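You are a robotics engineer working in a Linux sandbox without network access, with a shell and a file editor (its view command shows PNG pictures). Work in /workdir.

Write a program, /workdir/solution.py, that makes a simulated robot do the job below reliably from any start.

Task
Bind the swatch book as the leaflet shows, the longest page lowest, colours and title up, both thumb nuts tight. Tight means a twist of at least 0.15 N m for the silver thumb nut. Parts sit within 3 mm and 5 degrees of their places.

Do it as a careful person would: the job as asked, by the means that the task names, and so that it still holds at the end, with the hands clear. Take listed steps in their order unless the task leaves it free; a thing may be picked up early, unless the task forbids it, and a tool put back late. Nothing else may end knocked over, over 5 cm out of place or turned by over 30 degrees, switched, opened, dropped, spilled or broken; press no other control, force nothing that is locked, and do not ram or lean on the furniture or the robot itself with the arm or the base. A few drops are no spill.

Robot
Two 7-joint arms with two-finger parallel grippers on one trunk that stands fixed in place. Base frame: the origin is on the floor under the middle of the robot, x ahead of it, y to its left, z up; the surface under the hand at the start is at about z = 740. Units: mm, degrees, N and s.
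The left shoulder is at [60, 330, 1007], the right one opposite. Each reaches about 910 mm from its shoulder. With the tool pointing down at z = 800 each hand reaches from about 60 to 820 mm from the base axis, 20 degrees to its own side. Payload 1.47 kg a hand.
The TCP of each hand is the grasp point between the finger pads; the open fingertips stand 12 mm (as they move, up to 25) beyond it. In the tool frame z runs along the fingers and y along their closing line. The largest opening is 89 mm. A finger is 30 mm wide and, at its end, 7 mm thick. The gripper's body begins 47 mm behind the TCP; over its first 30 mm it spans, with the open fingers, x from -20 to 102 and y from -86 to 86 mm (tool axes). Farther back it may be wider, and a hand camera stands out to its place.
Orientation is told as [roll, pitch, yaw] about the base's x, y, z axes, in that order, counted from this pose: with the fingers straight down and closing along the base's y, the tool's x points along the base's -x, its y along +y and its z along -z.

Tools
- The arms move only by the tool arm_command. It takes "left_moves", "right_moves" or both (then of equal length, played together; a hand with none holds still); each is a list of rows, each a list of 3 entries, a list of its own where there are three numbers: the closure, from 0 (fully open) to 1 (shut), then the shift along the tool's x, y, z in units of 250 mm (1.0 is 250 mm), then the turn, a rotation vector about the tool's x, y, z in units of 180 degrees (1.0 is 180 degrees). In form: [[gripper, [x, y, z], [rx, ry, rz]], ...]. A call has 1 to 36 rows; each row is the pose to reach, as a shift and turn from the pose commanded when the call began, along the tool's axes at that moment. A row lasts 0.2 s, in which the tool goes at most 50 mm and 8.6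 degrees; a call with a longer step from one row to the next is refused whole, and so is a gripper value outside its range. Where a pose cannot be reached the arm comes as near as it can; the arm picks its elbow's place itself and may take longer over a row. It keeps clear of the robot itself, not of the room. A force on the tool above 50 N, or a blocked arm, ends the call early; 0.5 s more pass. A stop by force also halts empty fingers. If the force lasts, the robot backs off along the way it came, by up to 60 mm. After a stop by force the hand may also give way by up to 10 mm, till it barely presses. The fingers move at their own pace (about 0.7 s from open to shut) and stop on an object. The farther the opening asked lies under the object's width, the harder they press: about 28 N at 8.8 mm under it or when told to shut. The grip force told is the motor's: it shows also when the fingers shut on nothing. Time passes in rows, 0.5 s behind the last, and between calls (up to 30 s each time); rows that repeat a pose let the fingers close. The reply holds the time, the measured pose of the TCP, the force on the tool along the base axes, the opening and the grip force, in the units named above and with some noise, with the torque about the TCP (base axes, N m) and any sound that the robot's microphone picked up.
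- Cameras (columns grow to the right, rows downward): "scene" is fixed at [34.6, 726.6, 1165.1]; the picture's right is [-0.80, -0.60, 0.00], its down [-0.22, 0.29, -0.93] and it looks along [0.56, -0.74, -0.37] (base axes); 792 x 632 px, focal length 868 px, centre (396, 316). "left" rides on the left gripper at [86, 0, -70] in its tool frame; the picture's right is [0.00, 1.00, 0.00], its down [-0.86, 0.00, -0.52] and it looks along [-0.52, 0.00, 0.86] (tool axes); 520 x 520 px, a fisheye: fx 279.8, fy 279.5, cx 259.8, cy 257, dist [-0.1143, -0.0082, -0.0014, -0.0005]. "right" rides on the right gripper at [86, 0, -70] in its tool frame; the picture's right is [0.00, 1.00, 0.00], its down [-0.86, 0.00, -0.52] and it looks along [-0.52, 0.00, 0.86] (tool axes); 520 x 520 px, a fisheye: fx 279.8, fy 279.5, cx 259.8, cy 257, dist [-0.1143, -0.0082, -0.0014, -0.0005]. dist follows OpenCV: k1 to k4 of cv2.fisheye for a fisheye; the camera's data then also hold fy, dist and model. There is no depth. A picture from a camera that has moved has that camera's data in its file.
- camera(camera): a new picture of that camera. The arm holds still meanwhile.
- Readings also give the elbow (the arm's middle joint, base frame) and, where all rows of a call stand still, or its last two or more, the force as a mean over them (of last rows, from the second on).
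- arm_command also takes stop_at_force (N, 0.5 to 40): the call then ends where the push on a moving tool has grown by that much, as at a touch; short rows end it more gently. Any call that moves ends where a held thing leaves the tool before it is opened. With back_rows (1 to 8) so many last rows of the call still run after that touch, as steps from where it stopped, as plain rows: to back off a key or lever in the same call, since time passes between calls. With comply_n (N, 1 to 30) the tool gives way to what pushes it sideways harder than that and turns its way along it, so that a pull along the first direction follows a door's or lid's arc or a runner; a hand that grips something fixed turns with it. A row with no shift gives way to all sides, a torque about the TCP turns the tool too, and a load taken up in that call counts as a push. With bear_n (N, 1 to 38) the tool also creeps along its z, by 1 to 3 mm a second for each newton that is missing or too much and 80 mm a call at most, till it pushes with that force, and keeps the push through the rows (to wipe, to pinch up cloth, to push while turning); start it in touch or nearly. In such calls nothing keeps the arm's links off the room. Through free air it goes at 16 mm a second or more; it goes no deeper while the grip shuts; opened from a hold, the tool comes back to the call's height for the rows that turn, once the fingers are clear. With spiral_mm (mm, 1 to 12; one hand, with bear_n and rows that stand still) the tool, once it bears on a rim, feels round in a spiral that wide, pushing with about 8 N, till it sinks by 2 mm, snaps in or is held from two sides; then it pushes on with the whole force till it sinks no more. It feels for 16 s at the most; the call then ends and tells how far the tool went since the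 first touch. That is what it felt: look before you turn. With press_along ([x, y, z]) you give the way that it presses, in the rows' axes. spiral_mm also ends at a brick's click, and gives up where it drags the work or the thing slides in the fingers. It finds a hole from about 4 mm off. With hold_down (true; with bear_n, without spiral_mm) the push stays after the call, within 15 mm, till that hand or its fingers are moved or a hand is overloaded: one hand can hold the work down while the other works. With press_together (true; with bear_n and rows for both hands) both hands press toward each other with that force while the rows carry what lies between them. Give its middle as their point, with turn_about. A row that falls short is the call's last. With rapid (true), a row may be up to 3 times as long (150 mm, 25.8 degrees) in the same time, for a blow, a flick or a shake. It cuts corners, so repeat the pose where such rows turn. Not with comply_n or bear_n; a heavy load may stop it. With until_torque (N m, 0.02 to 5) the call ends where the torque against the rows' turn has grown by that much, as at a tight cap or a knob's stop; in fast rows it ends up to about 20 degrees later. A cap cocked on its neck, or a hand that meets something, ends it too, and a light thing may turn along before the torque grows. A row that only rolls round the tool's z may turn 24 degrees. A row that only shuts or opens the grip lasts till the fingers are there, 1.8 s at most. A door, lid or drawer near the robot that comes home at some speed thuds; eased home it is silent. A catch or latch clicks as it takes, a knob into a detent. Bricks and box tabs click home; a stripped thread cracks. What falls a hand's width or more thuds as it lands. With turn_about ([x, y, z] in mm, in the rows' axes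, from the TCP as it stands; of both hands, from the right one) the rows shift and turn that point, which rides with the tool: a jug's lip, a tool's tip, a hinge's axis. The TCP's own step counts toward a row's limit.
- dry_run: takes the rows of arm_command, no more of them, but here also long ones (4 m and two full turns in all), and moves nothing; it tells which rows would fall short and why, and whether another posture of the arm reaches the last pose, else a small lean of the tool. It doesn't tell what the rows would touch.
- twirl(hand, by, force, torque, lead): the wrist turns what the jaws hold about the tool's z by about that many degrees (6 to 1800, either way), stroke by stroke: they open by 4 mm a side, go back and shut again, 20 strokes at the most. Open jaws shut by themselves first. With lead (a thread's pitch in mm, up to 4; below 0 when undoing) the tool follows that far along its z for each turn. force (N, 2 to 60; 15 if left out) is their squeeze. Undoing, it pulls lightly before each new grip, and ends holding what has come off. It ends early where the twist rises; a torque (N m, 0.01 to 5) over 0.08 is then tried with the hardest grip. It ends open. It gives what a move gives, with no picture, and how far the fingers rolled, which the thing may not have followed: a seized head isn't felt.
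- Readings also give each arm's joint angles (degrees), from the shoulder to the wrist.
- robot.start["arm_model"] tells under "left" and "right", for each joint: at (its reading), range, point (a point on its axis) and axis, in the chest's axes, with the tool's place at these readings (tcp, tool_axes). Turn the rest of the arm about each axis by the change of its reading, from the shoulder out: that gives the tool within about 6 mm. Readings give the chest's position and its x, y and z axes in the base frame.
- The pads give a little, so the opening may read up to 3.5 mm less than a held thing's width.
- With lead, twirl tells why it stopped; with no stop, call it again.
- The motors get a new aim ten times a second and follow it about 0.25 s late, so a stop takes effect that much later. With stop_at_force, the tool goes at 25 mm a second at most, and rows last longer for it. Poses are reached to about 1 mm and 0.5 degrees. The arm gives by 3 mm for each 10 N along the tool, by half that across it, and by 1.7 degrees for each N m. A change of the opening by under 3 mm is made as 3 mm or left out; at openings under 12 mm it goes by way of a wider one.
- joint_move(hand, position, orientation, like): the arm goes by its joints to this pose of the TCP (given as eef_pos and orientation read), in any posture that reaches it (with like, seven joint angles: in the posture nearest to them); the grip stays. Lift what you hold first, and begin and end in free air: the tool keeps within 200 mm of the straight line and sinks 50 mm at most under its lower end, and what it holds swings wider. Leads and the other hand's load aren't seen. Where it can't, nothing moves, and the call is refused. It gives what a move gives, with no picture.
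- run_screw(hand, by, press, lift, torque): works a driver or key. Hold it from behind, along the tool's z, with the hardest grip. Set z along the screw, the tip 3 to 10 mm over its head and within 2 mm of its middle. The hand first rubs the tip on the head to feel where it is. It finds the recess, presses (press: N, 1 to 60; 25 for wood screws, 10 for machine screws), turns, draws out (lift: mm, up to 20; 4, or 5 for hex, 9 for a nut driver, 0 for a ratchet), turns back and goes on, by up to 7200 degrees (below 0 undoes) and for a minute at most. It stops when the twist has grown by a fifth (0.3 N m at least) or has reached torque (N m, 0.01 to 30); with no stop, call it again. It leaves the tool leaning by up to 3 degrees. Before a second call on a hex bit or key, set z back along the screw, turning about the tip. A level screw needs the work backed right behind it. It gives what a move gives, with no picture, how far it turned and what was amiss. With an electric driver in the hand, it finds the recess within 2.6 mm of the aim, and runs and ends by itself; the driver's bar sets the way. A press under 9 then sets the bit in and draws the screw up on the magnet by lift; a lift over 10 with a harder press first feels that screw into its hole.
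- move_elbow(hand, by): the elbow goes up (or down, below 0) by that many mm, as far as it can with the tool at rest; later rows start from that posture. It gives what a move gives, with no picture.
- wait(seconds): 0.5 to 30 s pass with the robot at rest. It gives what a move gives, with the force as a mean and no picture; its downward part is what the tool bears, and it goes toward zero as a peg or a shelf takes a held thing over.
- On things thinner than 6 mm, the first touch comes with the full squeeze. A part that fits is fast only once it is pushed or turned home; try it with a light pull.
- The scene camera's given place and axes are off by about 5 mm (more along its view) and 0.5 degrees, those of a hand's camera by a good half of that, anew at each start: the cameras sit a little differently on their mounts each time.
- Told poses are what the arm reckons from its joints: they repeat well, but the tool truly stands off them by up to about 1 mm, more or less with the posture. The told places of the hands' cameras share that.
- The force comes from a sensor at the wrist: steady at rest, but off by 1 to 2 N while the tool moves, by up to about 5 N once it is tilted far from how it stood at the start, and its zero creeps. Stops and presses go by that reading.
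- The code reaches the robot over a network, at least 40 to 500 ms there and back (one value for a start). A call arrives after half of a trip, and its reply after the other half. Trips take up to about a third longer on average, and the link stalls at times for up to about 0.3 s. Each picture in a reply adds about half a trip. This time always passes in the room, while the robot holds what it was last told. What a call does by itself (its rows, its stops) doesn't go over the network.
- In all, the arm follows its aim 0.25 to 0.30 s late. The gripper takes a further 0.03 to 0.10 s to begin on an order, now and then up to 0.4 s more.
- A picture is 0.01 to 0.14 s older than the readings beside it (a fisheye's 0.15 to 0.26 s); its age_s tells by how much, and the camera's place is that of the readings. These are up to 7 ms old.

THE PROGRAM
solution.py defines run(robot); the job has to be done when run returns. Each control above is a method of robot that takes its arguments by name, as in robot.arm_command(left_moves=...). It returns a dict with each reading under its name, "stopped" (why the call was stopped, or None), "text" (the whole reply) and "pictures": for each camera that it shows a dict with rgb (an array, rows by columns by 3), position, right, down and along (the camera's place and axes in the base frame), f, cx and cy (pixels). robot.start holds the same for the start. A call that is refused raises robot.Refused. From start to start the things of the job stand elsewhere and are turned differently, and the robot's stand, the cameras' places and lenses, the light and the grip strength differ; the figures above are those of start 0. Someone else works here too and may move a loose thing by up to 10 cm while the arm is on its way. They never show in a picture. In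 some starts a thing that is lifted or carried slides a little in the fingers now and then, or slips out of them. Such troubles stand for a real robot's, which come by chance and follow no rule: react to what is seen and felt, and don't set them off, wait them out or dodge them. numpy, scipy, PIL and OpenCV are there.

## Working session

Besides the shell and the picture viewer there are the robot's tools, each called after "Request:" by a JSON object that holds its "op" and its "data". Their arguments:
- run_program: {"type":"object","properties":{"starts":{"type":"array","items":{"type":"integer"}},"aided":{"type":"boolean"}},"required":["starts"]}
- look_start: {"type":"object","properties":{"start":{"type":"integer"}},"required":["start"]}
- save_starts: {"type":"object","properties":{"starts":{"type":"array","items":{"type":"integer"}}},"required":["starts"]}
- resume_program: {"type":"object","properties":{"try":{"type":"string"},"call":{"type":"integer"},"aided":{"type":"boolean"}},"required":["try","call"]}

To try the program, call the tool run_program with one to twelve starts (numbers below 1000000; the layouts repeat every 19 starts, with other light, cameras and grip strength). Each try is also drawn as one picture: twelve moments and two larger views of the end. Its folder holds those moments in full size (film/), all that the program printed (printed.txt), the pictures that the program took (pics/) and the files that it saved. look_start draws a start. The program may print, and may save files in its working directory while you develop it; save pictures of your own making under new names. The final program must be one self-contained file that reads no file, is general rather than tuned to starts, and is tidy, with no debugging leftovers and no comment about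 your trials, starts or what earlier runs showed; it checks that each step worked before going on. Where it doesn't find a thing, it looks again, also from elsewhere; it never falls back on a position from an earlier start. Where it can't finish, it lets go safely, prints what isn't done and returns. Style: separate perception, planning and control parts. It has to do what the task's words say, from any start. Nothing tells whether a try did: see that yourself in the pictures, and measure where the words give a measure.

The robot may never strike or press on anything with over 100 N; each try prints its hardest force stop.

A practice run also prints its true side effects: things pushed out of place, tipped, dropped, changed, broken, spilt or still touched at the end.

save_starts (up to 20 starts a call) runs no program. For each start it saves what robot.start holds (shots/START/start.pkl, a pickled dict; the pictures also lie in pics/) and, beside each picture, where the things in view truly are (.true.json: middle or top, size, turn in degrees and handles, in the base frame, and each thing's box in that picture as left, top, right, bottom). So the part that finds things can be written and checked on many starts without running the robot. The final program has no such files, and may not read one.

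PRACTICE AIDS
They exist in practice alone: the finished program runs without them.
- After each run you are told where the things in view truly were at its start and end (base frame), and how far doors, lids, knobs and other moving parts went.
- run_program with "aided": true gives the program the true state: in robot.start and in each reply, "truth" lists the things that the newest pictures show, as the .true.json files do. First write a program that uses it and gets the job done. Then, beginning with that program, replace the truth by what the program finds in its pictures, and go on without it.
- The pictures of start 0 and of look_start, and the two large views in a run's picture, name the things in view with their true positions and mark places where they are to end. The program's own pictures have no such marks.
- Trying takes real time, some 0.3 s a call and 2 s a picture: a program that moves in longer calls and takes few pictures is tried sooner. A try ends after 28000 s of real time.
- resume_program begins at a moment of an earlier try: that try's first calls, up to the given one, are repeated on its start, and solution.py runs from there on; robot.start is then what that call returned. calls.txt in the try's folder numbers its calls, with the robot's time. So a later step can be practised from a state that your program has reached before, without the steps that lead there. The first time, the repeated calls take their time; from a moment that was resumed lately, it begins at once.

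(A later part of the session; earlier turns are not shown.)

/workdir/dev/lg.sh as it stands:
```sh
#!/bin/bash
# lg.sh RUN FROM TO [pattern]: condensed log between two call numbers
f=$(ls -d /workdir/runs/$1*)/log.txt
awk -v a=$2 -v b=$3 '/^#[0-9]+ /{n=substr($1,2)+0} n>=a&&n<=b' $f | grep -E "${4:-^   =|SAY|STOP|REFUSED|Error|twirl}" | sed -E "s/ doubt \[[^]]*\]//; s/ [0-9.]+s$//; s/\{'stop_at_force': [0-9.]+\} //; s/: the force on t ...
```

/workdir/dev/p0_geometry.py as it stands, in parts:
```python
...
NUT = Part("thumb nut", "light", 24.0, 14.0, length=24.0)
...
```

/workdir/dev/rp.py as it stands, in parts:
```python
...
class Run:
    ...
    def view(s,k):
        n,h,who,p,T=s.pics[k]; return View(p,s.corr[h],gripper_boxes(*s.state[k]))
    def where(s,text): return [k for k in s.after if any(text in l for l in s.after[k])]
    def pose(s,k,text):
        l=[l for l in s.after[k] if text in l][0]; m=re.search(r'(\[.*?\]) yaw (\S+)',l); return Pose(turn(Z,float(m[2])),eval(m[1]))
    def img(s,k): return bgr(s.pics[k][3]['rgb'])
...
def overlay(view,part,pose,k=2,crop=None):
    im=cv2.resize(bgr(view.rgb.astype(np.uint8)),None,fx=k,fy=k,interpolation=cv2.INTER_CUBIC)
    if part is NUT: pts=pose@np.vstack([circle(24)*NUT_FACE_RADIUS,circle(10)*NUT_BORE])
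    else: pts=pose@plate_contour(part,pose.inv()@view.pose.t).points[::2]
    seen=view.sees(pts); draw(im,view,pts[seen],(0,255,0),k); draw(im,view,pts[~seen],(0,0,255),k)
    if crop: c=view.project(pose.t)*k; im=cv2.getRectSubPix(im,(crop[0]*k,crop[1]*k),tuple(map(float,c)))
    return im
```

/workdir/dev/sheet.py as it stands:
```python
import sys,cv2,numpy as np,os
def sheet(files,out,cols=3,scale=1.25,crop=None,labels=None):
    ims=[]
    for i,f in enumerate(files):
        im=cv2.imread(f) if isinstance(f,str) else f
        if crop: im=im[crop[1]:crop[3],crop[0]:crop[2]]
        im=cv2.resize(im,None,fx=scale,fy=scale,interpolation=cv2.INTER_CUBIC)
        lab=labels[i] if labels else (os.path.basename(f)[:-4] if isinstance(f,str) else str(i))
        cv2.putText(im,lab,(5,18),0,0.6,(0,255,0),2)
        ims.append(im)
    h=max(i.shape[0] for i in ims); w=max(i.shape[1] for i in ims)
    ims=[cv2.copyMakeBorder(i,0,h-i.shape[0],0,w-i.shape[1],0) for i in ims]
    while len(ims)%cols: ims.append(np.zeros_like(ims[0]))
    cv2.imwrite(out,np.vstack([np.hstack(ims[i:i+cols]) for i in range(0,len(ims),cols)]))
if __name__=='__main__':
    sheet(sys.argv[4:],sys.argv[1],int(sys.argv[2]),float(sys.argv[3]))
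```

View /workdir/runs/008_start0/film.png

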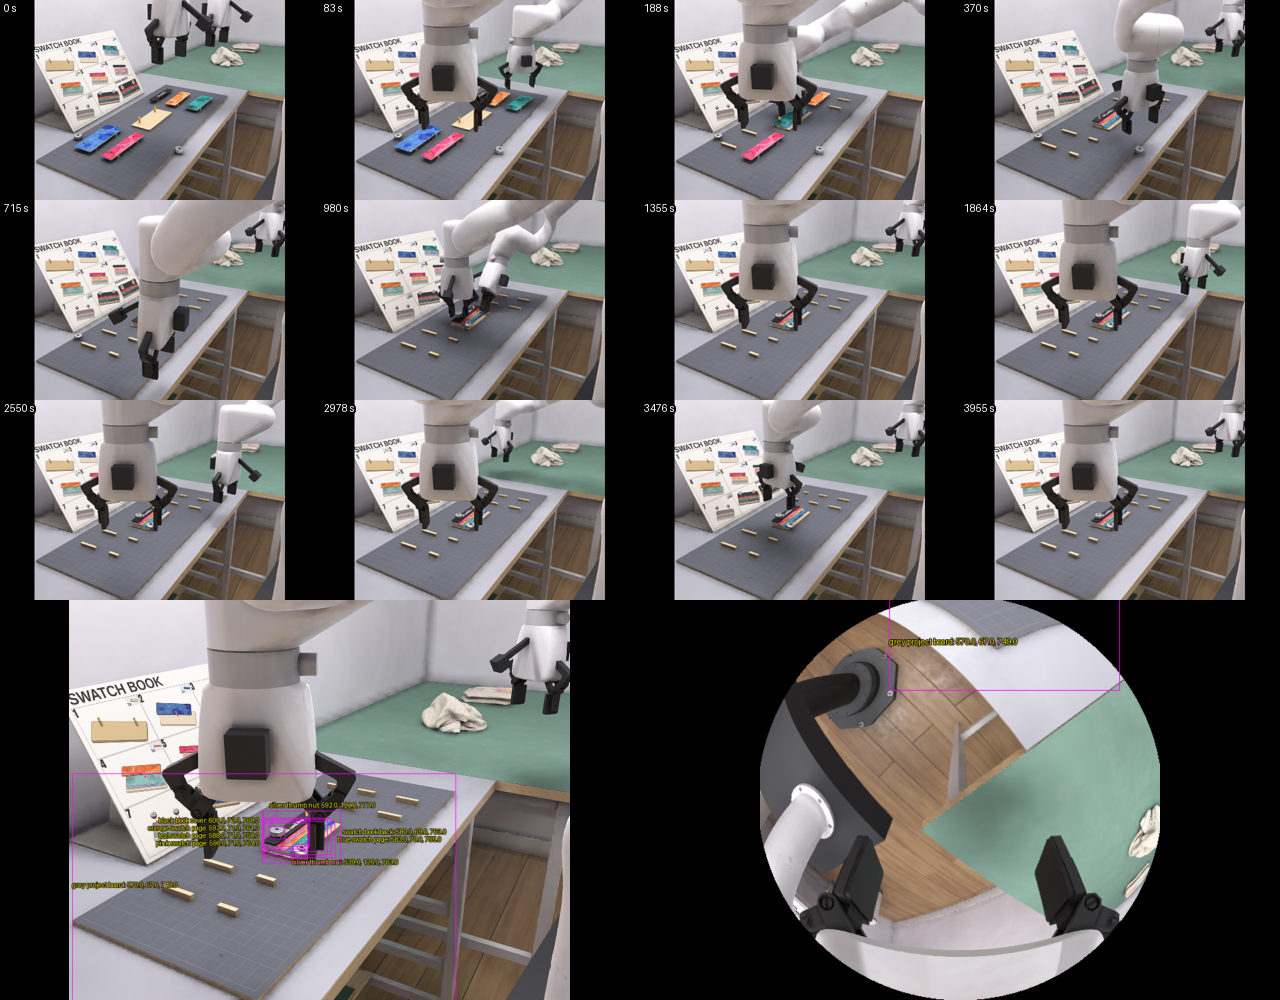

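```bash
cd /workdir; W=230 dev/lg.sh 008 258 286 . | sed -E 's/<fetch_nut//; s/<fasten//'; echo; grep -n "start_nut" runs/008_start0/log.txt | tail -3 | cut -c1-60
```

```text
#258 t421.9 l 1 look<look_from<examine_nut pos [449.0 180.1 841.4] rpy [-0.1 0.0 19.0] w 88.5 F [-0.7 0.5 0.2] J [115 -43 -89 134 -52 59 -101]   
#259 PIC 49 left look<look_from<examine_nut
   = best_nut_fit<examine_nut [450.5 181.0 760.7] yaw 120.7 tilt 3.8 out 0.94 marks 0.97 n 120
   = fit_nut<examine_nut [450.5 180.9 760.6] yaw 120.7 tilt 0.0 out 0.90 marks 0.93 n 120 moved [0.0 -0.0 -0.1]
#260 t426.0 l 1 set_jaws<take<pick pos [449.1 180.1 841.4] rpy [-0.1 0.0 19.0] w 40.3 F [-0.7 0.4 0.3] J [115 -43 -89 134 -52 59 -101]   
#261 t428.9 l 10 move<travel<take<pick pos [450.0 181.3 815.5] rpy [-0.1 -0.1 90.0] w 40.3 F [-0.7 0.6 0.2] J [121 -28 -100 136 -41 46 -38]   
#262 t430.1 l 2 move<travel<take<pick pos [451.0 181.1 796.5] rpy [-0.1 -0.2 90.0] w 40.3 F [-0.4 0.4 0.3] J [126 -30 -106 136 -44 43 -36]   
#263 t434.1 l 16 feel<take<pick pos [451.4 181.3 772.8] rpy [-0.1 -0.1 90.1] w 40.3 F [-0.6 0.4 0.4] J [131 -32 -112 136 -49 41 -34]  
#264 t435.0 l 1 take<pick pos [451.2 181.3 774.5] rpy [-0.1 -0.1 90.0] w 40.3 F [-0.5 0.4 0.1] J [130 -32 -111 136 -48 41 -34]   
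#265 t437.0 l 1 set_jaws<take<pick pos [451.2 181.4 774.4] rpy [-0.1 -0.1 90.0] w 23.2 F [-0.5 0.5 0.1] J [130 -32 -112 136 -48 41 -34]   
#266 t438.5 l 4 move<rise<take<pick pos [450.5 181.1 818.7] rpy [-0.1 -0.1 90.0] w 23.2 F [-0.6 0.2 -0.1] J [120 -29 -99 136 -41 46 -38]   
#267 t443.5 l 20 move<travel<sight_load<start_nut pos [536.4 133.3 819.3] rpy [-0.1 -0.1 -120.5] w 23.2 F [-0.5 0.6 -0.2] J [159 -28 -133 115 -27 47 101]   
#268 t445.7 l 7 move<travel<sight_load<start_nut pos [566.2 117.2 819.1] rpy [-0.3 -0.1 -68.0] w 23.2 F [-0.2 0.7 0.0] J [164 -33 -136 107 -28 50 153]   
#269 t446.6 l 1 look<sight_load<start_nut pos [565.9 116.8 819.1] rpy [-0.3 -0.1 -68.0] w 23.2 F [-0.3 0.3 -0.1] J [164 -33 -136 107 -28 50 153]   
#270 PIC 50 left look<sight_load<start_nut
#271 t448.0 l 1 move<travel<sight_load<start_nut pos [590.1 119.3 818.8] rpy [0.2 0.0 -66.6] w 23.2 F [-0.8 0.0 0.1] J [166 -36 -138 101 -30 52 154]   
#272 t448.9 l 1 look<sight_load<start_nut pos [589.9 119.6 818.6] rpy [0.2 0.0 -66.6] w 23.2 F [-0.7 0.1 0.1] J [166 -36 -138 101 -30 52 154]   
#273 PIC 51 left look<sight_load<start_nut
   = fit_nut<fit_load [591.1 117.6 804.8] yaw -35.9 tilt 0.8 out 0.89 marks 1.00 n 48 moved [0.8 -2.7 0.0]
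   = fit_plate<sight_load book back [575.9 67.3 753.0] yaw -82.9 tilt 0.0 out 0.91 marks 0.91 n 143 moved [-0.1 -0.1 0.1]
#274 t450.3 l 1 move<travel<start_nut pos [589.3 120.7 819.4] rpy [0.3 0.0 -66.6] w 23.2 F [-0.4 0.3 0.1] J [166 -36 -138 102 -30 52 154]   
#275 t451.5 l 2 move<travel<start_nut pos [588.0 121.6 808.4] rpy [-0.3 -0.1 -66.5] w 23.2 F [-0.7 0.4 0.2] J [167 -37 -140 102 -29 51 153]   
#276 t452.4 l 1 settle<start_nut pos [589.5 121.4 808.8] rpy [-0.2 -0.1 -66.6] w 23.2 F [-0.7 0.3 0.1] J [167 -37 -140 102 -29 51 153]   
#277 t453.4 l 1 settle<start_nut pos [589.4 121.5 808.8] rpy [-0.2 -0.1 -66.6] w 23.2 F [-0.6 0.2 0.0] J [167 -37 -140 102 -29 51 153]   
#278 t455.8 l 11 feel<start_nut pos [588.9 121.3 803.4] rpy [-0.2 -0.1 -66.6] w 23.2 F [-0.4 0.2 0.6] J [167 -37 -140 102 -29 50 154] STOP stopped in row 8
#279 t457.4 r 1 set_jaws<hold_book pos [360.5 -399.9 937.5] rpy [-0.2 -0.2 -123.0] w 0.0 F [0.0 -0.5 -0.1] J [37 -43 -44 148 -31 69 -42]   
#280 t460.4 r 11 move<travel<hold_book pos [564.7 -0.1 816.5] rpy [-31.9 -0.2 -173.0] w 0.0 F [-0.1 0.4 0.7] J [56 38 -39 101 68 59 -25]   
#281 t461.6 r 2 move<travel<hold_book pos [563.5 1.0 801.7] rpy [-32.1 -0.2 -173.0] w 0.0 F [0.1 -0.2 0.7] J [56 40 -38 101 70 58 -27]   
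#282 t465.1 r 17 feel<hold_book pos [563.8 0.8 786.1] rpy [-32.2 0.1 -172.8] w 0.0 F [0.3 0.1 2.0] J [54 41 -36 101 71 57 -29] STOP stopped in row 14
#283 t466.9 r 5 hold_book pos [564.7 0.9 784.5] rpy [-32.5 0.4 -172.7] w 0.0 F [-5.1 -2.8 12.7] J [54 41 -36 101 72 57 -29] {'bear_n': 12 'press_along': [-0.001745328365898316 0.5328754644539546 0.8461918773019962] 'hold_do
#284 t474.6 l twirl run_down pos [589.9 122.0 803.2] rpy [0.1 0.0 163.5] w 35.3 F [-0.3 0.2 0.3] J [148 -58 -111 99 -59 67 39]   rolled 130.0 T [-0.04 -0.05 0.0]
#285 t479.0 l 18 move<run_down pos [588.8 121.5 803.5] rpy [-0.2 -0.3 -66.8] w 35.3 F [-0.5 0.2 0.1] J [157 -44 -127 101 -42 55 161]   
#286 t481.6 l twirl run_down pos [588.6 121.5 803.7] rpy [-0.1 -0.3 -66.9] w 0.0 F [-0.5 0.2 0.3] J [157 -44 -126 101 -42 55 160]  STOP the jaws are shut and hold nothing rolled 0.0 T [-0.02 -0.07 0.01]

630:#527 t952.4 l 1 move<travel<start_nut<fasten pos [591.5,
631:#528 t953.6 l 2 move<travel<start_nut<fasten pos [591.2,
632:#529 t956.4 l 11 feel<start_nut<fasten pos [591.3, 121.1
```

```bash
cd /workdir; cat > dev/t1.py <<'E'
exec(open('/workdir/dev/rp.py').read())
r=Run('008'); ims=[]; lab=[]
for k in r.where('fit_nut<fit_load'):
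    v=r.view(k); g=r.pose(k,'fit_nut<fit_load'); ims.append(overlay(v,NUT,g,4,(110,110))); lab.append(f'{k} hand')
    ims.append(cv2.resize(r.img(k)[110:440,95:425],(440,440))); lab.append(f'{k}')
for k in r.where('nut_height')[2:4]+r.where('nut_height')[4:6]:
    ims.append(cv2.resize(r.img(k)[90:420,95:425],(440,440))); lab.append(f'{k} book')
sheet(ims,'/workdir/v/a.png',4,0.9,labels=lab)
E
python dev/t1.py
```

```text
(no output)
```

View /workdir/v/a.png

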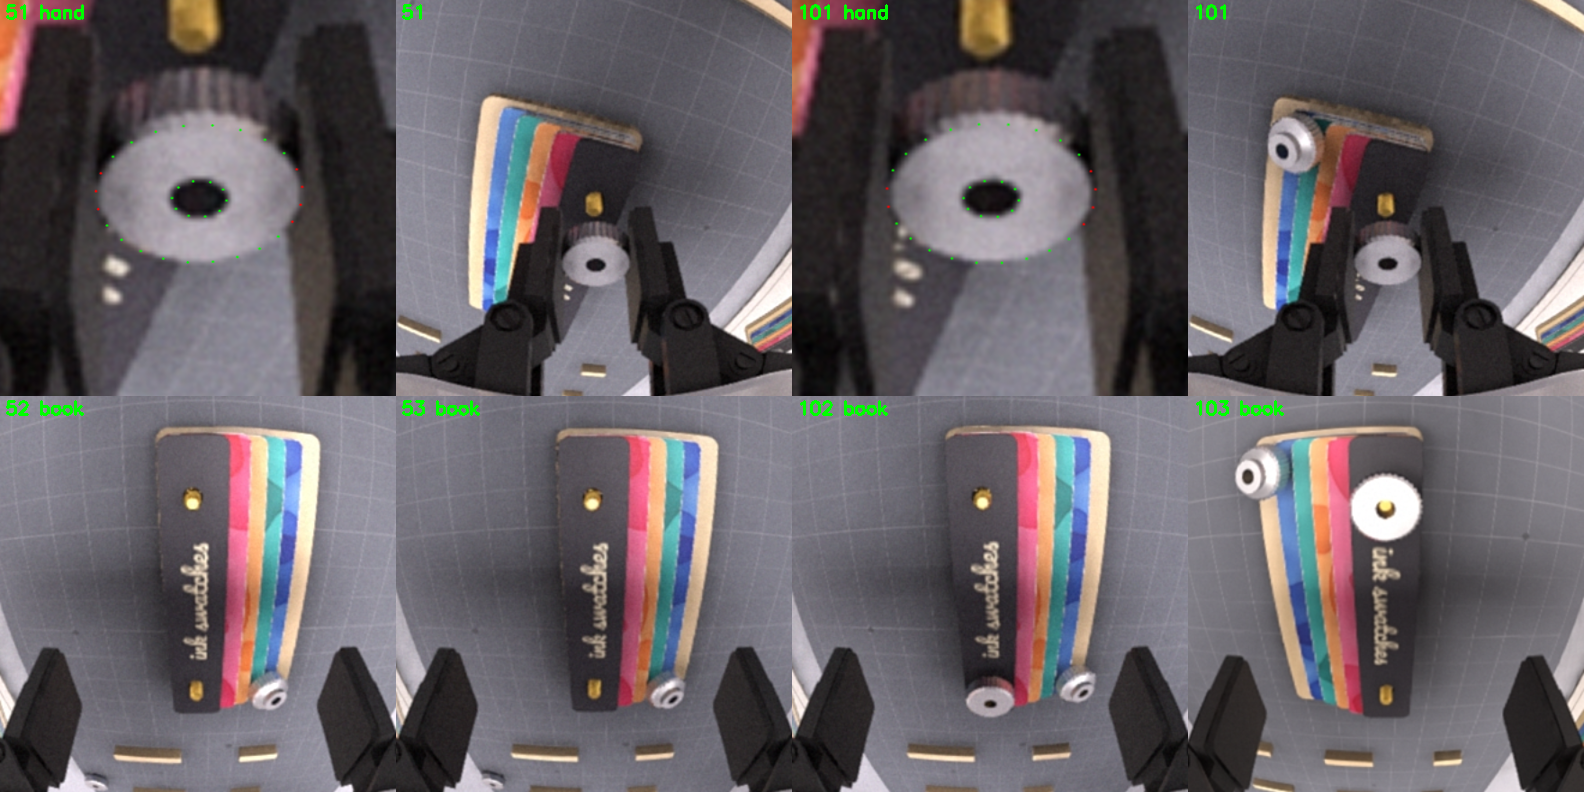

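```bash
cd /workdir/dev && cat p0_geometry.py && cat p2_planning.py && cat wrap.py build.sh lg.sh
```

```text
"""Binds a swatch book: four pages and a cover go over the posts of the back, then two thumb nuts.

Units are mm, degrees and N. A part's frame has its origin in the middle of its top face and z up;
a plate's x runs along its length and its y towards the spine.
"""
from dataclasses import dataclass, field
from itertools import product

import cv2
import numpy as np
from scipy.ndimage import gaussian_filter1d
from scipy.spatial.transform import Rotation

# ======================================================================================
# Geometry
# ======================================================================================

X, Y, Z = np.eye(3)
DOWN = np.diag([-1.0, 1.0, -1.0])  # the tool's axes with the fingers straight down, at no yaw


def unit(v):
    return v / np.maximum(np.linalg.norm(v, axis=-1, keepdims=True), 1e-9)


def turn(axis, degrees):
    return Rotation.from_rotvec(np.asarray(axis, float) * degrees, degrees=True).as_matrix()


def heading(v):
    return float(np.degrees(np.arctan2(v[1], v[0])))


def wrapped(degrees):
    return (degrees + 180.0) % 360.0 - 180.0


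def angle_between(a, b):
    return float(np.degrees(np.arctan2(np.linalg.norm(np.cross(a, b)), a @ b)))


def shortest_turn(a, b):
    """The smallest rotation that takes direction a to direction b."""
    return turn(unit(np.cross(a, b)), angle_between(a, b))


class Pose:
    """A rigid placement. `a @ b` composes two poses; `a @ points` places points."""

    def __init__(self, R=np.eye(3), t=(0.0, 0.0, 0.0)):
        self.R, self.t = np.array(R, float), np.array(t, float)

    def __matmul__(self, other):
        if isinstance(other, Pose):
            return Pose(self.R @ other.R, self.R @ other.t + self.t)
        return np.asarray(other, float) @ self.R.T + self.t

    def inv(self):
        return Pose(self.R.T, -self.R.T @ self.t)

    def moved(self, shift):
        return Pose(self.R, self.t + shift)

    def at_height(self, z):
        return Pose(self.R, [self.t[0], self.t[1], z])

    def nudged(self, step):
        """Shifted by step[:3] and turned by the rotation vector step[3:6], both in its own frame."""
        return self @ Pose(turn(step[3:6], 1.0), step[:3])

    def turned(self, R, about):
        return Pose(R @ self.R, about + R @ (self.t - about))

    def levelled(self):
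        return Pose(turn(Z, self.yaw), self.t)

    @property
    def yaw(self):
        return heading(self.R[:, 0])

    @property
    def tilt(self):
        return angle_between(self.R[:, 2], Z)


@dataclass
class Box:
    pose: Pose
    low: tuple
    high: tuple

    def hides(self, eye, points):
        """Which of the points lie behind this box, seen from the eye."""
        to_box = self.pose.inv()
        start, way = to_box @ eye, (points - eye) @ self.pose.R
        way = np.where(np.abs(way) < 1e-9, 1e-9, way)
        a, b = (np.array(self.low) - start) / way, (np.array(self.high) - start) / way
        enter, leave = np.minimum(a, b).max(-1), np.maximum(a, b).min(-1)
        return (enter < leave) & (leave > 0) & (enter < 1)

    def distance(self, points):
        local = self.pose.inv() @ points
        return np.linalg.norm(local - np.clip(local, self.low, self.high), axis=-1)

    def points(self):
        return self.pose @ list(product(*np.linspace(self.low, self.high, 4).T))


# ======================================================================================
# The parts and the gripper
# ======================================================================================

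@dataclass(frozen=True)
class Part:
    name: str
    look: str
    width: float
    thickness: float
    length: float = 150.0
    corner: float = 4.0
    spine: float = 13.0

    def holes(self):
        """The middles of the two holes (of the two posts, for the back) in the top face."""
        y = self.width / 2 - self.spine
        return np.array([[-POST_SPAN / 2, y, 0.0], [POST_SPAN / 2, y, 0.0]])

    def box(self, pose, margin=0.0):
        half = np.array([self.length, self.width]) / 2 + margin
        return Box(pose, (*-half, -self.thickness), (*half, 0.0))


BOARD = Part("project board", "board", 300.0, 8.0, length=720.0, corner=1.0)
BACK = Part("book back", "wood", 71.0, 6.0, length=156.0, corner=5.0, spine=15.0)
PAGES = [Part("blue page", "blue", 59.0, 3.0), Part("teal page", "teal", 51.0, 3.0),
         Part("orange page", "orange", 43.0, 3.0), Part("pink page", "pink", 35.0, 3.0)]
COVER = Part("cover", "black", 27.0, 4.0)
LEAVES = PAGES + [COVER]
NUT = Part("thumb nut", "light", 24.0, 14.0, length=24.0)
POST_SPAN, POST_HEIGHT, POST_RADIUS, HOLE_RADIUS = 100.0, 25.0, 3.0, 3.7
NUT_FACE_RADIUS, NUT_BORE, NUT_PITCH = 11.7, 3.1, 1.0
POST_TIP = 3.0  # the unthreaded end of a post, which a nut slips over
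RAIL_HEIGHT, RAIL_SPAN = 11.0, 90.0
TABLE_Z = 740.0
BOARD_Z = TABLE_Z + BOARD.thickness

MAX_OPENING = 88.8


def finger_reach(opening):
    """How far the fingertips stand beyond the TCP; they swing on 55 mm links."""
    sideways = 35.5 - (MAX_OPENING - opening) / 2
    return float(np.sqrt(55.0 ** 2 - sideways ** 2)) - 30.2


def gripper_boxes(tool, opening):
    """Body, camera, fingers and links of a gripper as boxes."""
    half, tip = opening / 2, finger_reach(opening)
    boxes = [Box(tool, (-40, -60, -260), (45, 60, -52)), Box(tool, (60, -22, -100), (110, 22, -85))]
    for side in (-1, 1):
        for x, y, z in (((-16.5, 16.5), (half - 1, half + 9), (tip - 18, tip + 1)),
                        ((-17, 17), (half - 1, half + 15), (tip - 45, tip - 18)),
                        ((-22, 22), (half - 3, half + 50), (-55, tip - 45))):
            low, high = sorted((side * y[0], side * y[1]))
            boxes.append(Box(tool, (x[0], low, z[0]), (x[1], high, z[1])))
    return boxes


# ======================================================================================
# Planning
# ======================================================================================

MAX_STRETCH = 635.0
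CARRY_Z = BOARD_Z + BACK.thickness + POST_HEIGHT + 12  # the lowest point of a hand or its load on the way
FINGER_ROOM = 16.0  # how much wider than a part the jaws open to take it


def seat(leaf):
    """A bound leaf's pose in the frame of the back."""
    height = sum(layer.thickness for layer in LEAVES[:LEAVES.index(leaf) + 1])
    return Pose(t=BACK.holes()[0] - leaf.holes()[0] + height * Z)


def nut_seat(post):
    """A tight nut's pose in the frame of the back."""
    return Pose(t=BACK.holes()[post] + (seat(COVER).t[2] + NUT.thickness) * Z)


def is_seated(leaf, pose, book):
    off = book.inv() @ (pose @ leaf.holes()) - seat(leaf) @ leaf.holes()
    return np.abs(off).max() < 2.0 and angle_between(pose.R[:, 2], book.R[:, 2]) < 4


@dataclass
class Bench:
    """What is known of the things on the table."""
    board: Pose = field(default_factory=lambda: Pose(turn(Z, -90), (560, 0, BOARD_Z)))
    plates: dict = field(default_factory=dict)
    rails: dict = field(default_factory=dict)
    nuts: list = field(default_factory=list)
    bound: list = field(default_factory=list)
    tight: list = field(default_factory=list)

    @property
    def book(self):
        return self.plates[BACK]

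    def stack(self, book):
        return [leaf.box(book @ seat(leaf)) for leaf in self.bound]

    def on_book(self, point):
        return BACK.box(self.book).distance(np.append(point[:2], self.book.t[2])) == 0

    def obstacles(self, without=None):
        """Boxes round everything but the part that has the pose `without`."""
        leaflet = Box(self.board @ Pose(turn(X, -22), (0, BOARD.width / 2 + 15, -8)), (-280, 0, 0), (280, 50, 320))
        boxes = [leaflet] + [NUT.box(nut) for nut in self.nuts if nut is not without]
        boxes += [plate.box(pose) for plate, pose in self.plates.items() if pose is not without and plate not in self.bound]
        if self.book is not without:
            boxes += self.stack(self.book) + [NUT.box(self.book @ nut_seat(post)) for post in (0, 1)]
        for (leaf, pose), x in product(self.rails.items(), (-RAIL_SPAN / 2, RAIL_SPAN / 2)):
            boxes.append(Box(pose, (x - 5, -leaf.width / 2, -RAIL_HEIGHT), (x + 5, leaf.width / 2, 0)))
        return boxes


def clearance(boxes, obstacles):
    points = np.vstack([box.points() for box in boxes])
    return min(float(obstacle.distance(points).min()) for obstacle in obstacles)


def lean_of(tool):
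    return shortest_turn(-Z, tool.R[:, 2])


def yaw_of(tool):
    return heading((lean_of(tool).T @ tool.R @ DOWN)[:, 0])


def upright_tool(point, yaw):
    return Pose(turn(Z, yaw) @ DOWN, point)


def pinch(part, depth, yaw=0.0, along=0.0):
    """The tool in a part's frame, shut on its width with the fingertips `depth` under its top."""
    return upright_tool((along, 0.0, finger_reach(part.width) - depth), yaw)


class Reach:
    """Where one arm can go. `side` is 1 for the left arm and -1 for the right one."""

    def __init__(self, shoulder, side):
        self.shoulder, self.side = shoulder, side

    def stretch(self, tool):
        """The distance that upper arm and forearm have to span."""
        axis = tool.R[:, 2]
        span = self.shoulder - (tool.t - 247.0 * axis)
        return float(np.hypot(span @ axis, np.linalg.norm(np.cross(span, axis)) - 76.0))

    def bearing(self, point):
        return heading(point - self.shoulder)

    def winding(self, tool):
        """How far the wrist is wound from its stop, 0 to 360, with the elbow up."""
        return self.side * (yaw_of(tool) - self.bearing(tool.t)) % 360

    def wound(self, point, winding):
        return upright_tool(point, self.bearing(point) + self.side * winding)

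    def leaned(self, tool, about=None, axis=None):
        """The tool, leaned about a point no more than it takes to be in reach, and that lean."""
        about = tool.t if about is None else about
        outward = unit(np.cross(tool.t - self.shoulder, Z))
        axis = outward if axis is None else axis * np.sign(axis @ outward)
        for lean in range(46):
            leaned = tool.turned(turn(axis, lean), about)
            if self.stretch(leaned) <= MAX_STRETCH:
                break
        return leaned, lean

    def viewpoint(self, point, rise, winding):
        """The tool pose from which the camera looks down on a point from about `rise` + 70 mm up."""
        tool = self.wound(point + rise * Z, winding)
        return self.leaned(tool.moved(tool.R[:, 0] * 0.3 * (rise - 110) * (rise > 110)), point)[0]


def path(start, target, yaw_change, step):
    """Poses from one tool pose to another, at most `step` mm and 8 degrees apart."""
    leans = [Rotation.from_matrix(lean_of(tool)).as_rotvec(degrees=True) for tool in (start, target)]
    angle = np.hypot(yaw_change, np.linalg.norm(leans[1] - leans[0])) * 1.05
    count = int(np.ceil(max(np.linalg.norm(target.t - start.t) / step, angle / 8.0, 1)))
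    return [Pose(turn(leans[0] + share * (leans[1] - leans[0]), 1.0) @ turn(Z, yaw_of(start) + share * yaw_change) @ DOWN,
                 start.t + share * (target.t - start.t)) for share in np.arange(1, count + 1) / count]


def plan_grip(reach, bench, part, pose):
    """The best tool pose at which to shut the jaws on a part, and the lean that its reach takes."""
    middle = pose @ (-part.thickness / 2 * Z)
    if part is not NUT:
        frame = pose if pose.tilt > 2.5 else pose.levelled()
        tools = [(frame @ pinch(part, 6.0, yaw, along), abs(along) / 5) for yaw, along in product((0, 180), (0, -18, 18))]
    else:
        # A tilted nut is taken by its two sides that still stand upright.
        yaws = range(0, 360, 15) if pose.tilt < 6 else heading(pose.R[:, 2]) + np.array([0, 180])
        tools = [(Pose(t=middle + NUT.thickness / 2 * Z) @ pinch(NUT, 11.0, yaw), 0.0) for yaw in yaws]
    obstacles, plans = bench.obstacles(without=pose), []
    for tool, cost in tools:
        tool, lean = reach.leaned(tool, middle, tool.R[:, 1 if part is NUT else 0] if part is not NUT else None)
        room = clearance(gripper_boxes(tool, min(part.width + FINGER_ROOM, MAX_OPENING)), obstacles)
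        winding = reach.winding(tool)
        cost += 2 * max(10 - room, 0) + abs(winding - 110) / 60 + 2 * max(abs(winding - 180) - 150, 0)
        plans.append((cost, tool, lean))
    return min(plans, key=lambda plan: plan[0])[1:]


def free_spots(bench, part, without):
    """Level poses on the board with room for the part and the fingers round it."""
    obstacles, half = bench.obstacles(without), np.array([part.length, part.width]) / 2 + (25 if part is NUT else 4)
    spots = [bench.board @ Pose(t=(x, y, part.thickness)) for x, y in
             product(np.arange(-320, 321, 10), np.arange(-140, 141, 10)) if abs(y) + half[1] < BOARD.width / 2]
    margin = 30.0 if part is NUT else 10.0
    return [spot for spot in spots if clearance([part.box(spot)], obstacles) > margin
            and min(part.box(spot).distance(box.points()).min() for box in obstacles) > margin]


def book_in_reach(reaches, book):
    """Whether each arm can turn the nut on its side, and lay a leaf with little lean."""
    return all(reach.stretch(book @ nut_seat(post) @ pinch(NUT, -5.0)) <= MAX_STRETCH
               and reach.leaned(book @ seat(COVER) @ pinch(COVER, -10.0))[1] <= 5 for post, reach in enumerate(reaches))


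def plan_work_place(reaches, bench):
    """The nearest free place at which both arms can work on the book, or None."""
    spots = [Pose(bench.book.R, spot.t) for spot in free_spots(bench, BACK, bench.book)]
    spots = [spot for spot in spots if book_in_reach(reaches, spot.moved(5 * X))]
    return min(spots, key=lambda spot: np.linalg.norm(spot.t - bench.book.t), default=None)


def plan_rest(reaches, bench, part, origin):
    """Where to put a part down so that these arms can take it again with upright fingers."""
    if part is NUT:
        spots = free_spots(bench, NUT, origin)
    else:
        taken = [pose.t for plate, pose in bench.plates.items() if plate is not part and plate not in bench.bound]
        spots = [rails.moved(part.thickness * Z) for rails in bench.rails.values()
                 if all(np.linalg.norm(rails.t - other) > 55 for other in taken)] + [origin.levelled()]

    def cost(spot):
        stretch = max(reach.stretch(spot @ pinch(part, -40.0)) for reach in reaches)
        return 20 * max(stretch + 15 - MAX_STRETCH, 0) + np.linalg.norm(spot.t - origin.t) + 1e3 * bench.on_book(spot.t)

    return min(spots, key=cost)


def plan_release(reach, part, held, spot):
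    """The tool pose that puts a held part on a spot, as level as the tool's lean allows."""
    tool, middle = spot @ held.inv(), spot @ (-part.thickness / 2 * Z)
    if part is NUT:
        tool = min((tool.turned(turn(Z, yaw), middle) for yaw in range(0, 360, 20)),
                   key=lambda turned: abs(reach.winding(turned) - 180) / 10 + max(reach.stretch(turned) - MAX_STRETCH, 0))
    excess = max(angle_between(tool.R[:, 2], -Z) - 30, 0)
    return reach.leaned(tool.turned(turn(unit(np.cross(tool.R[:, 2], -Z)), excess), middle), middle)[0]


def plan_hold(reach, book):
    """The shut fingers, leaned away from the other hand, on the front steps at their end of the book."""
    lean = turn(Y, -32 * reach.side)
    tip = np.array([-52.0 * reach.side, -20.0, seat(PAGES[2]).t[2] + 4])
    return book @ upright_tool(tip + finger_reach(0) * Z, -90).turned(lean, tip)


# ---------------- development wrapper ----------------
import pickle as _pk, time as _time, traceback as _tb, sys as _sys
_LOG = None; _PICS = []; _SAID = []
def _r(v, n=1): return np.round(np.asarray(v, float), n).tolist()
def _p(p): return f"{_r(p.t)} yaw {p.yaw:.1f} tilt {p.tilt:.1f}"
def _log(*a):
    _LOG.write(' '.join(str(x) for x in a) + '\n'); _LOG.flush()
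def _who():
    f = _sys._getframe(2); names = []
    while f and len(names) < 6:
        if f.f_code.co_name not in ('play', 'call', '<lambda>', 'attempt', 'bind', 'run', 'traced', '_who'): names.append(f.f_code.co_name)
        f = f.f_back
        if f and f.f_code.co_name == 'attempt': break
    return '<'.join(names)
class _Proxy:
    def __init__(s, r): s._r = r; s.start = r.start; s.Refused = r.Refused; s.n = 0; s.t = 0
    def __getattr__(s, name):
        def call(**k):
            try: rep = getattr(s._r, name)(**k)
            except s.Refused as e: _log('REFUSED', name, e, _who()); raise
            s.n += 1
            if name == 'camera':
                _PICS.append((s.n, k['camera'], _who(), rep['pictures'][k['camera']], rep.get('truth')))
                _log(f"#{s.n} PIC {len(_PICS)-1} {k['camera']} {_who()}")
            elif name != 'dry_run':
                h = k.get('hand') or ('left' if 'left_moves' in k else 'right'); s.t = rep['time']
                extra = {a: b for a, b in k.items() if not a.endswith('moves') and a != 'hand'}
                _log(f"#{s.n} t{rep['time']} {h[0]} {name if name!='arm_command' else len(k[h+'_moves'])} {_who()} pos {rep[h+'_eef_pos']} rpy {rep[h+'_orientation']} w {rep[h+'_width']} F {rep[h+'_force']} J {[int(j) for j in rep[h+'_joint angles']]}",
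                     extra if name == 'arm_command' and extra else '', ('STOP ' + rep['stopped'][:110]) if rep['stopped'] else '',
                     ('rolled %s T %s' % (rep.get('fingers rolled'), rep[h+'_torque'])) if name == 'twirl' else '',
                     *[f'{a}={b}' for a, b in rep.items() if 'sound' in a])
            return rep
        return call
def _trace(name, show):
    fn = globals()[name]
    def traced(*a, **k):
        t0 = _time.process_time(); out = fn(*a, **k); who = _sys._getframe(1).f_code.co_name
        if who not in ('<listcomp>', 'best_plate_fit', 'search_plate', 'best_nut_fit', 'search_board'):
            _log(f'   = {name}<{who}', show(a, out), f'{_time.process_time()-t0:.1f}s')
        return out
    globals()[name] = traced
def _f(f): return 'None' if f is None else f"{_p(f.pose)} out {f.outline:.2f} marks {f.marks:.2f} n {f.count} doubt {_r(f.doubt, 2)}"
_trace('fit_plate', lambda a, o: a[1].name + ' ' + _f(o) + f' moved {_r(o.pose.t - a[2].t)}')
_trace('fit_nut', lambda a, o: _f(o) + f' moved {_r(o.pose.t - a[1].t)}')
_trace('best_plate_fit', lambda a, o: a[1].name + ' ' + _f(o))
_trace('search_plate', lambda a, o: a[1].name + ' ' + _f(o))
_trace('search_board', lambda a, o: o and _p(o))
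_trace('best_nut_fit', lambda a, o: _f(o))
_trace('nut_candidates', lambda a, o: [(round(s, 2), _r(p[:2], 0)) for s, p in o])
_trace('fit_camera_mount', lambda a, o: f"{_r(o[0].t)} {_r(Rotation.from_matrix(o[0].R).as_rotvec(degrees=True), 2)} {_p(o[1])} {o[2]:.2f}")
_print = print
def print(*a): _log('SAY', *a); _SAID.append(' '.join(map(str, a))[:110])
_run = run
def run(robot):
    global _LOG
    _LOG = open('log.txt', 'w'); proxy = _Proxy(robot); _PICS.clear(); _SAID.clear()
    try: (globals().get('_test') or _run)(proxy)
    except Exception: _log(_tb.format_exc()); _print(_tb.format_exc()[-700:])
    _pk.dump(_PICS, open('pics.pkl', 'wb')); _print(' | '.join(_SAID)[-600:], f'[{proxy.n} calls, {proxy.t} s]')
#!/bin/bash
# build.sh [final | extra dev files]
cd /workdir/dev
if [ "$1" = final ]; then cat p0_geometry.py p1_perception.py p2_planning.py p3_control.py > ../solution.py
else cat p0_geometry.py p1_perception.py p2_planning.py p3_control.py wrap.py "$@" > ../solution.py; fi
python -m py_compile ../solution.py && wc -l ../solution.py
#!/bin/bash
# lg.sh RUN FROM TO [pattern]: condensed log between two call numbers
f=$(ls -d /workdir/runs/$1*)/log.txt
awk -v a=$2 -v b=$3 '/^#[0-9]+ /{n=substr($1,2)+0} n>=a&&n<=b' $f | grep -E "${4:-^   =|SAY|STOP|REFUSED|Error|twirl}" | sed -E "s/ doubt \[[^]]*\]//; s/ [0-9.]+s$//; s/\{'stop_at_force': [0-9.]+\} //; s/: the force on the tool.*//; s/ \((left|right) hand\)//; s/, / /g" | cut -c1-${W:-200}
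```

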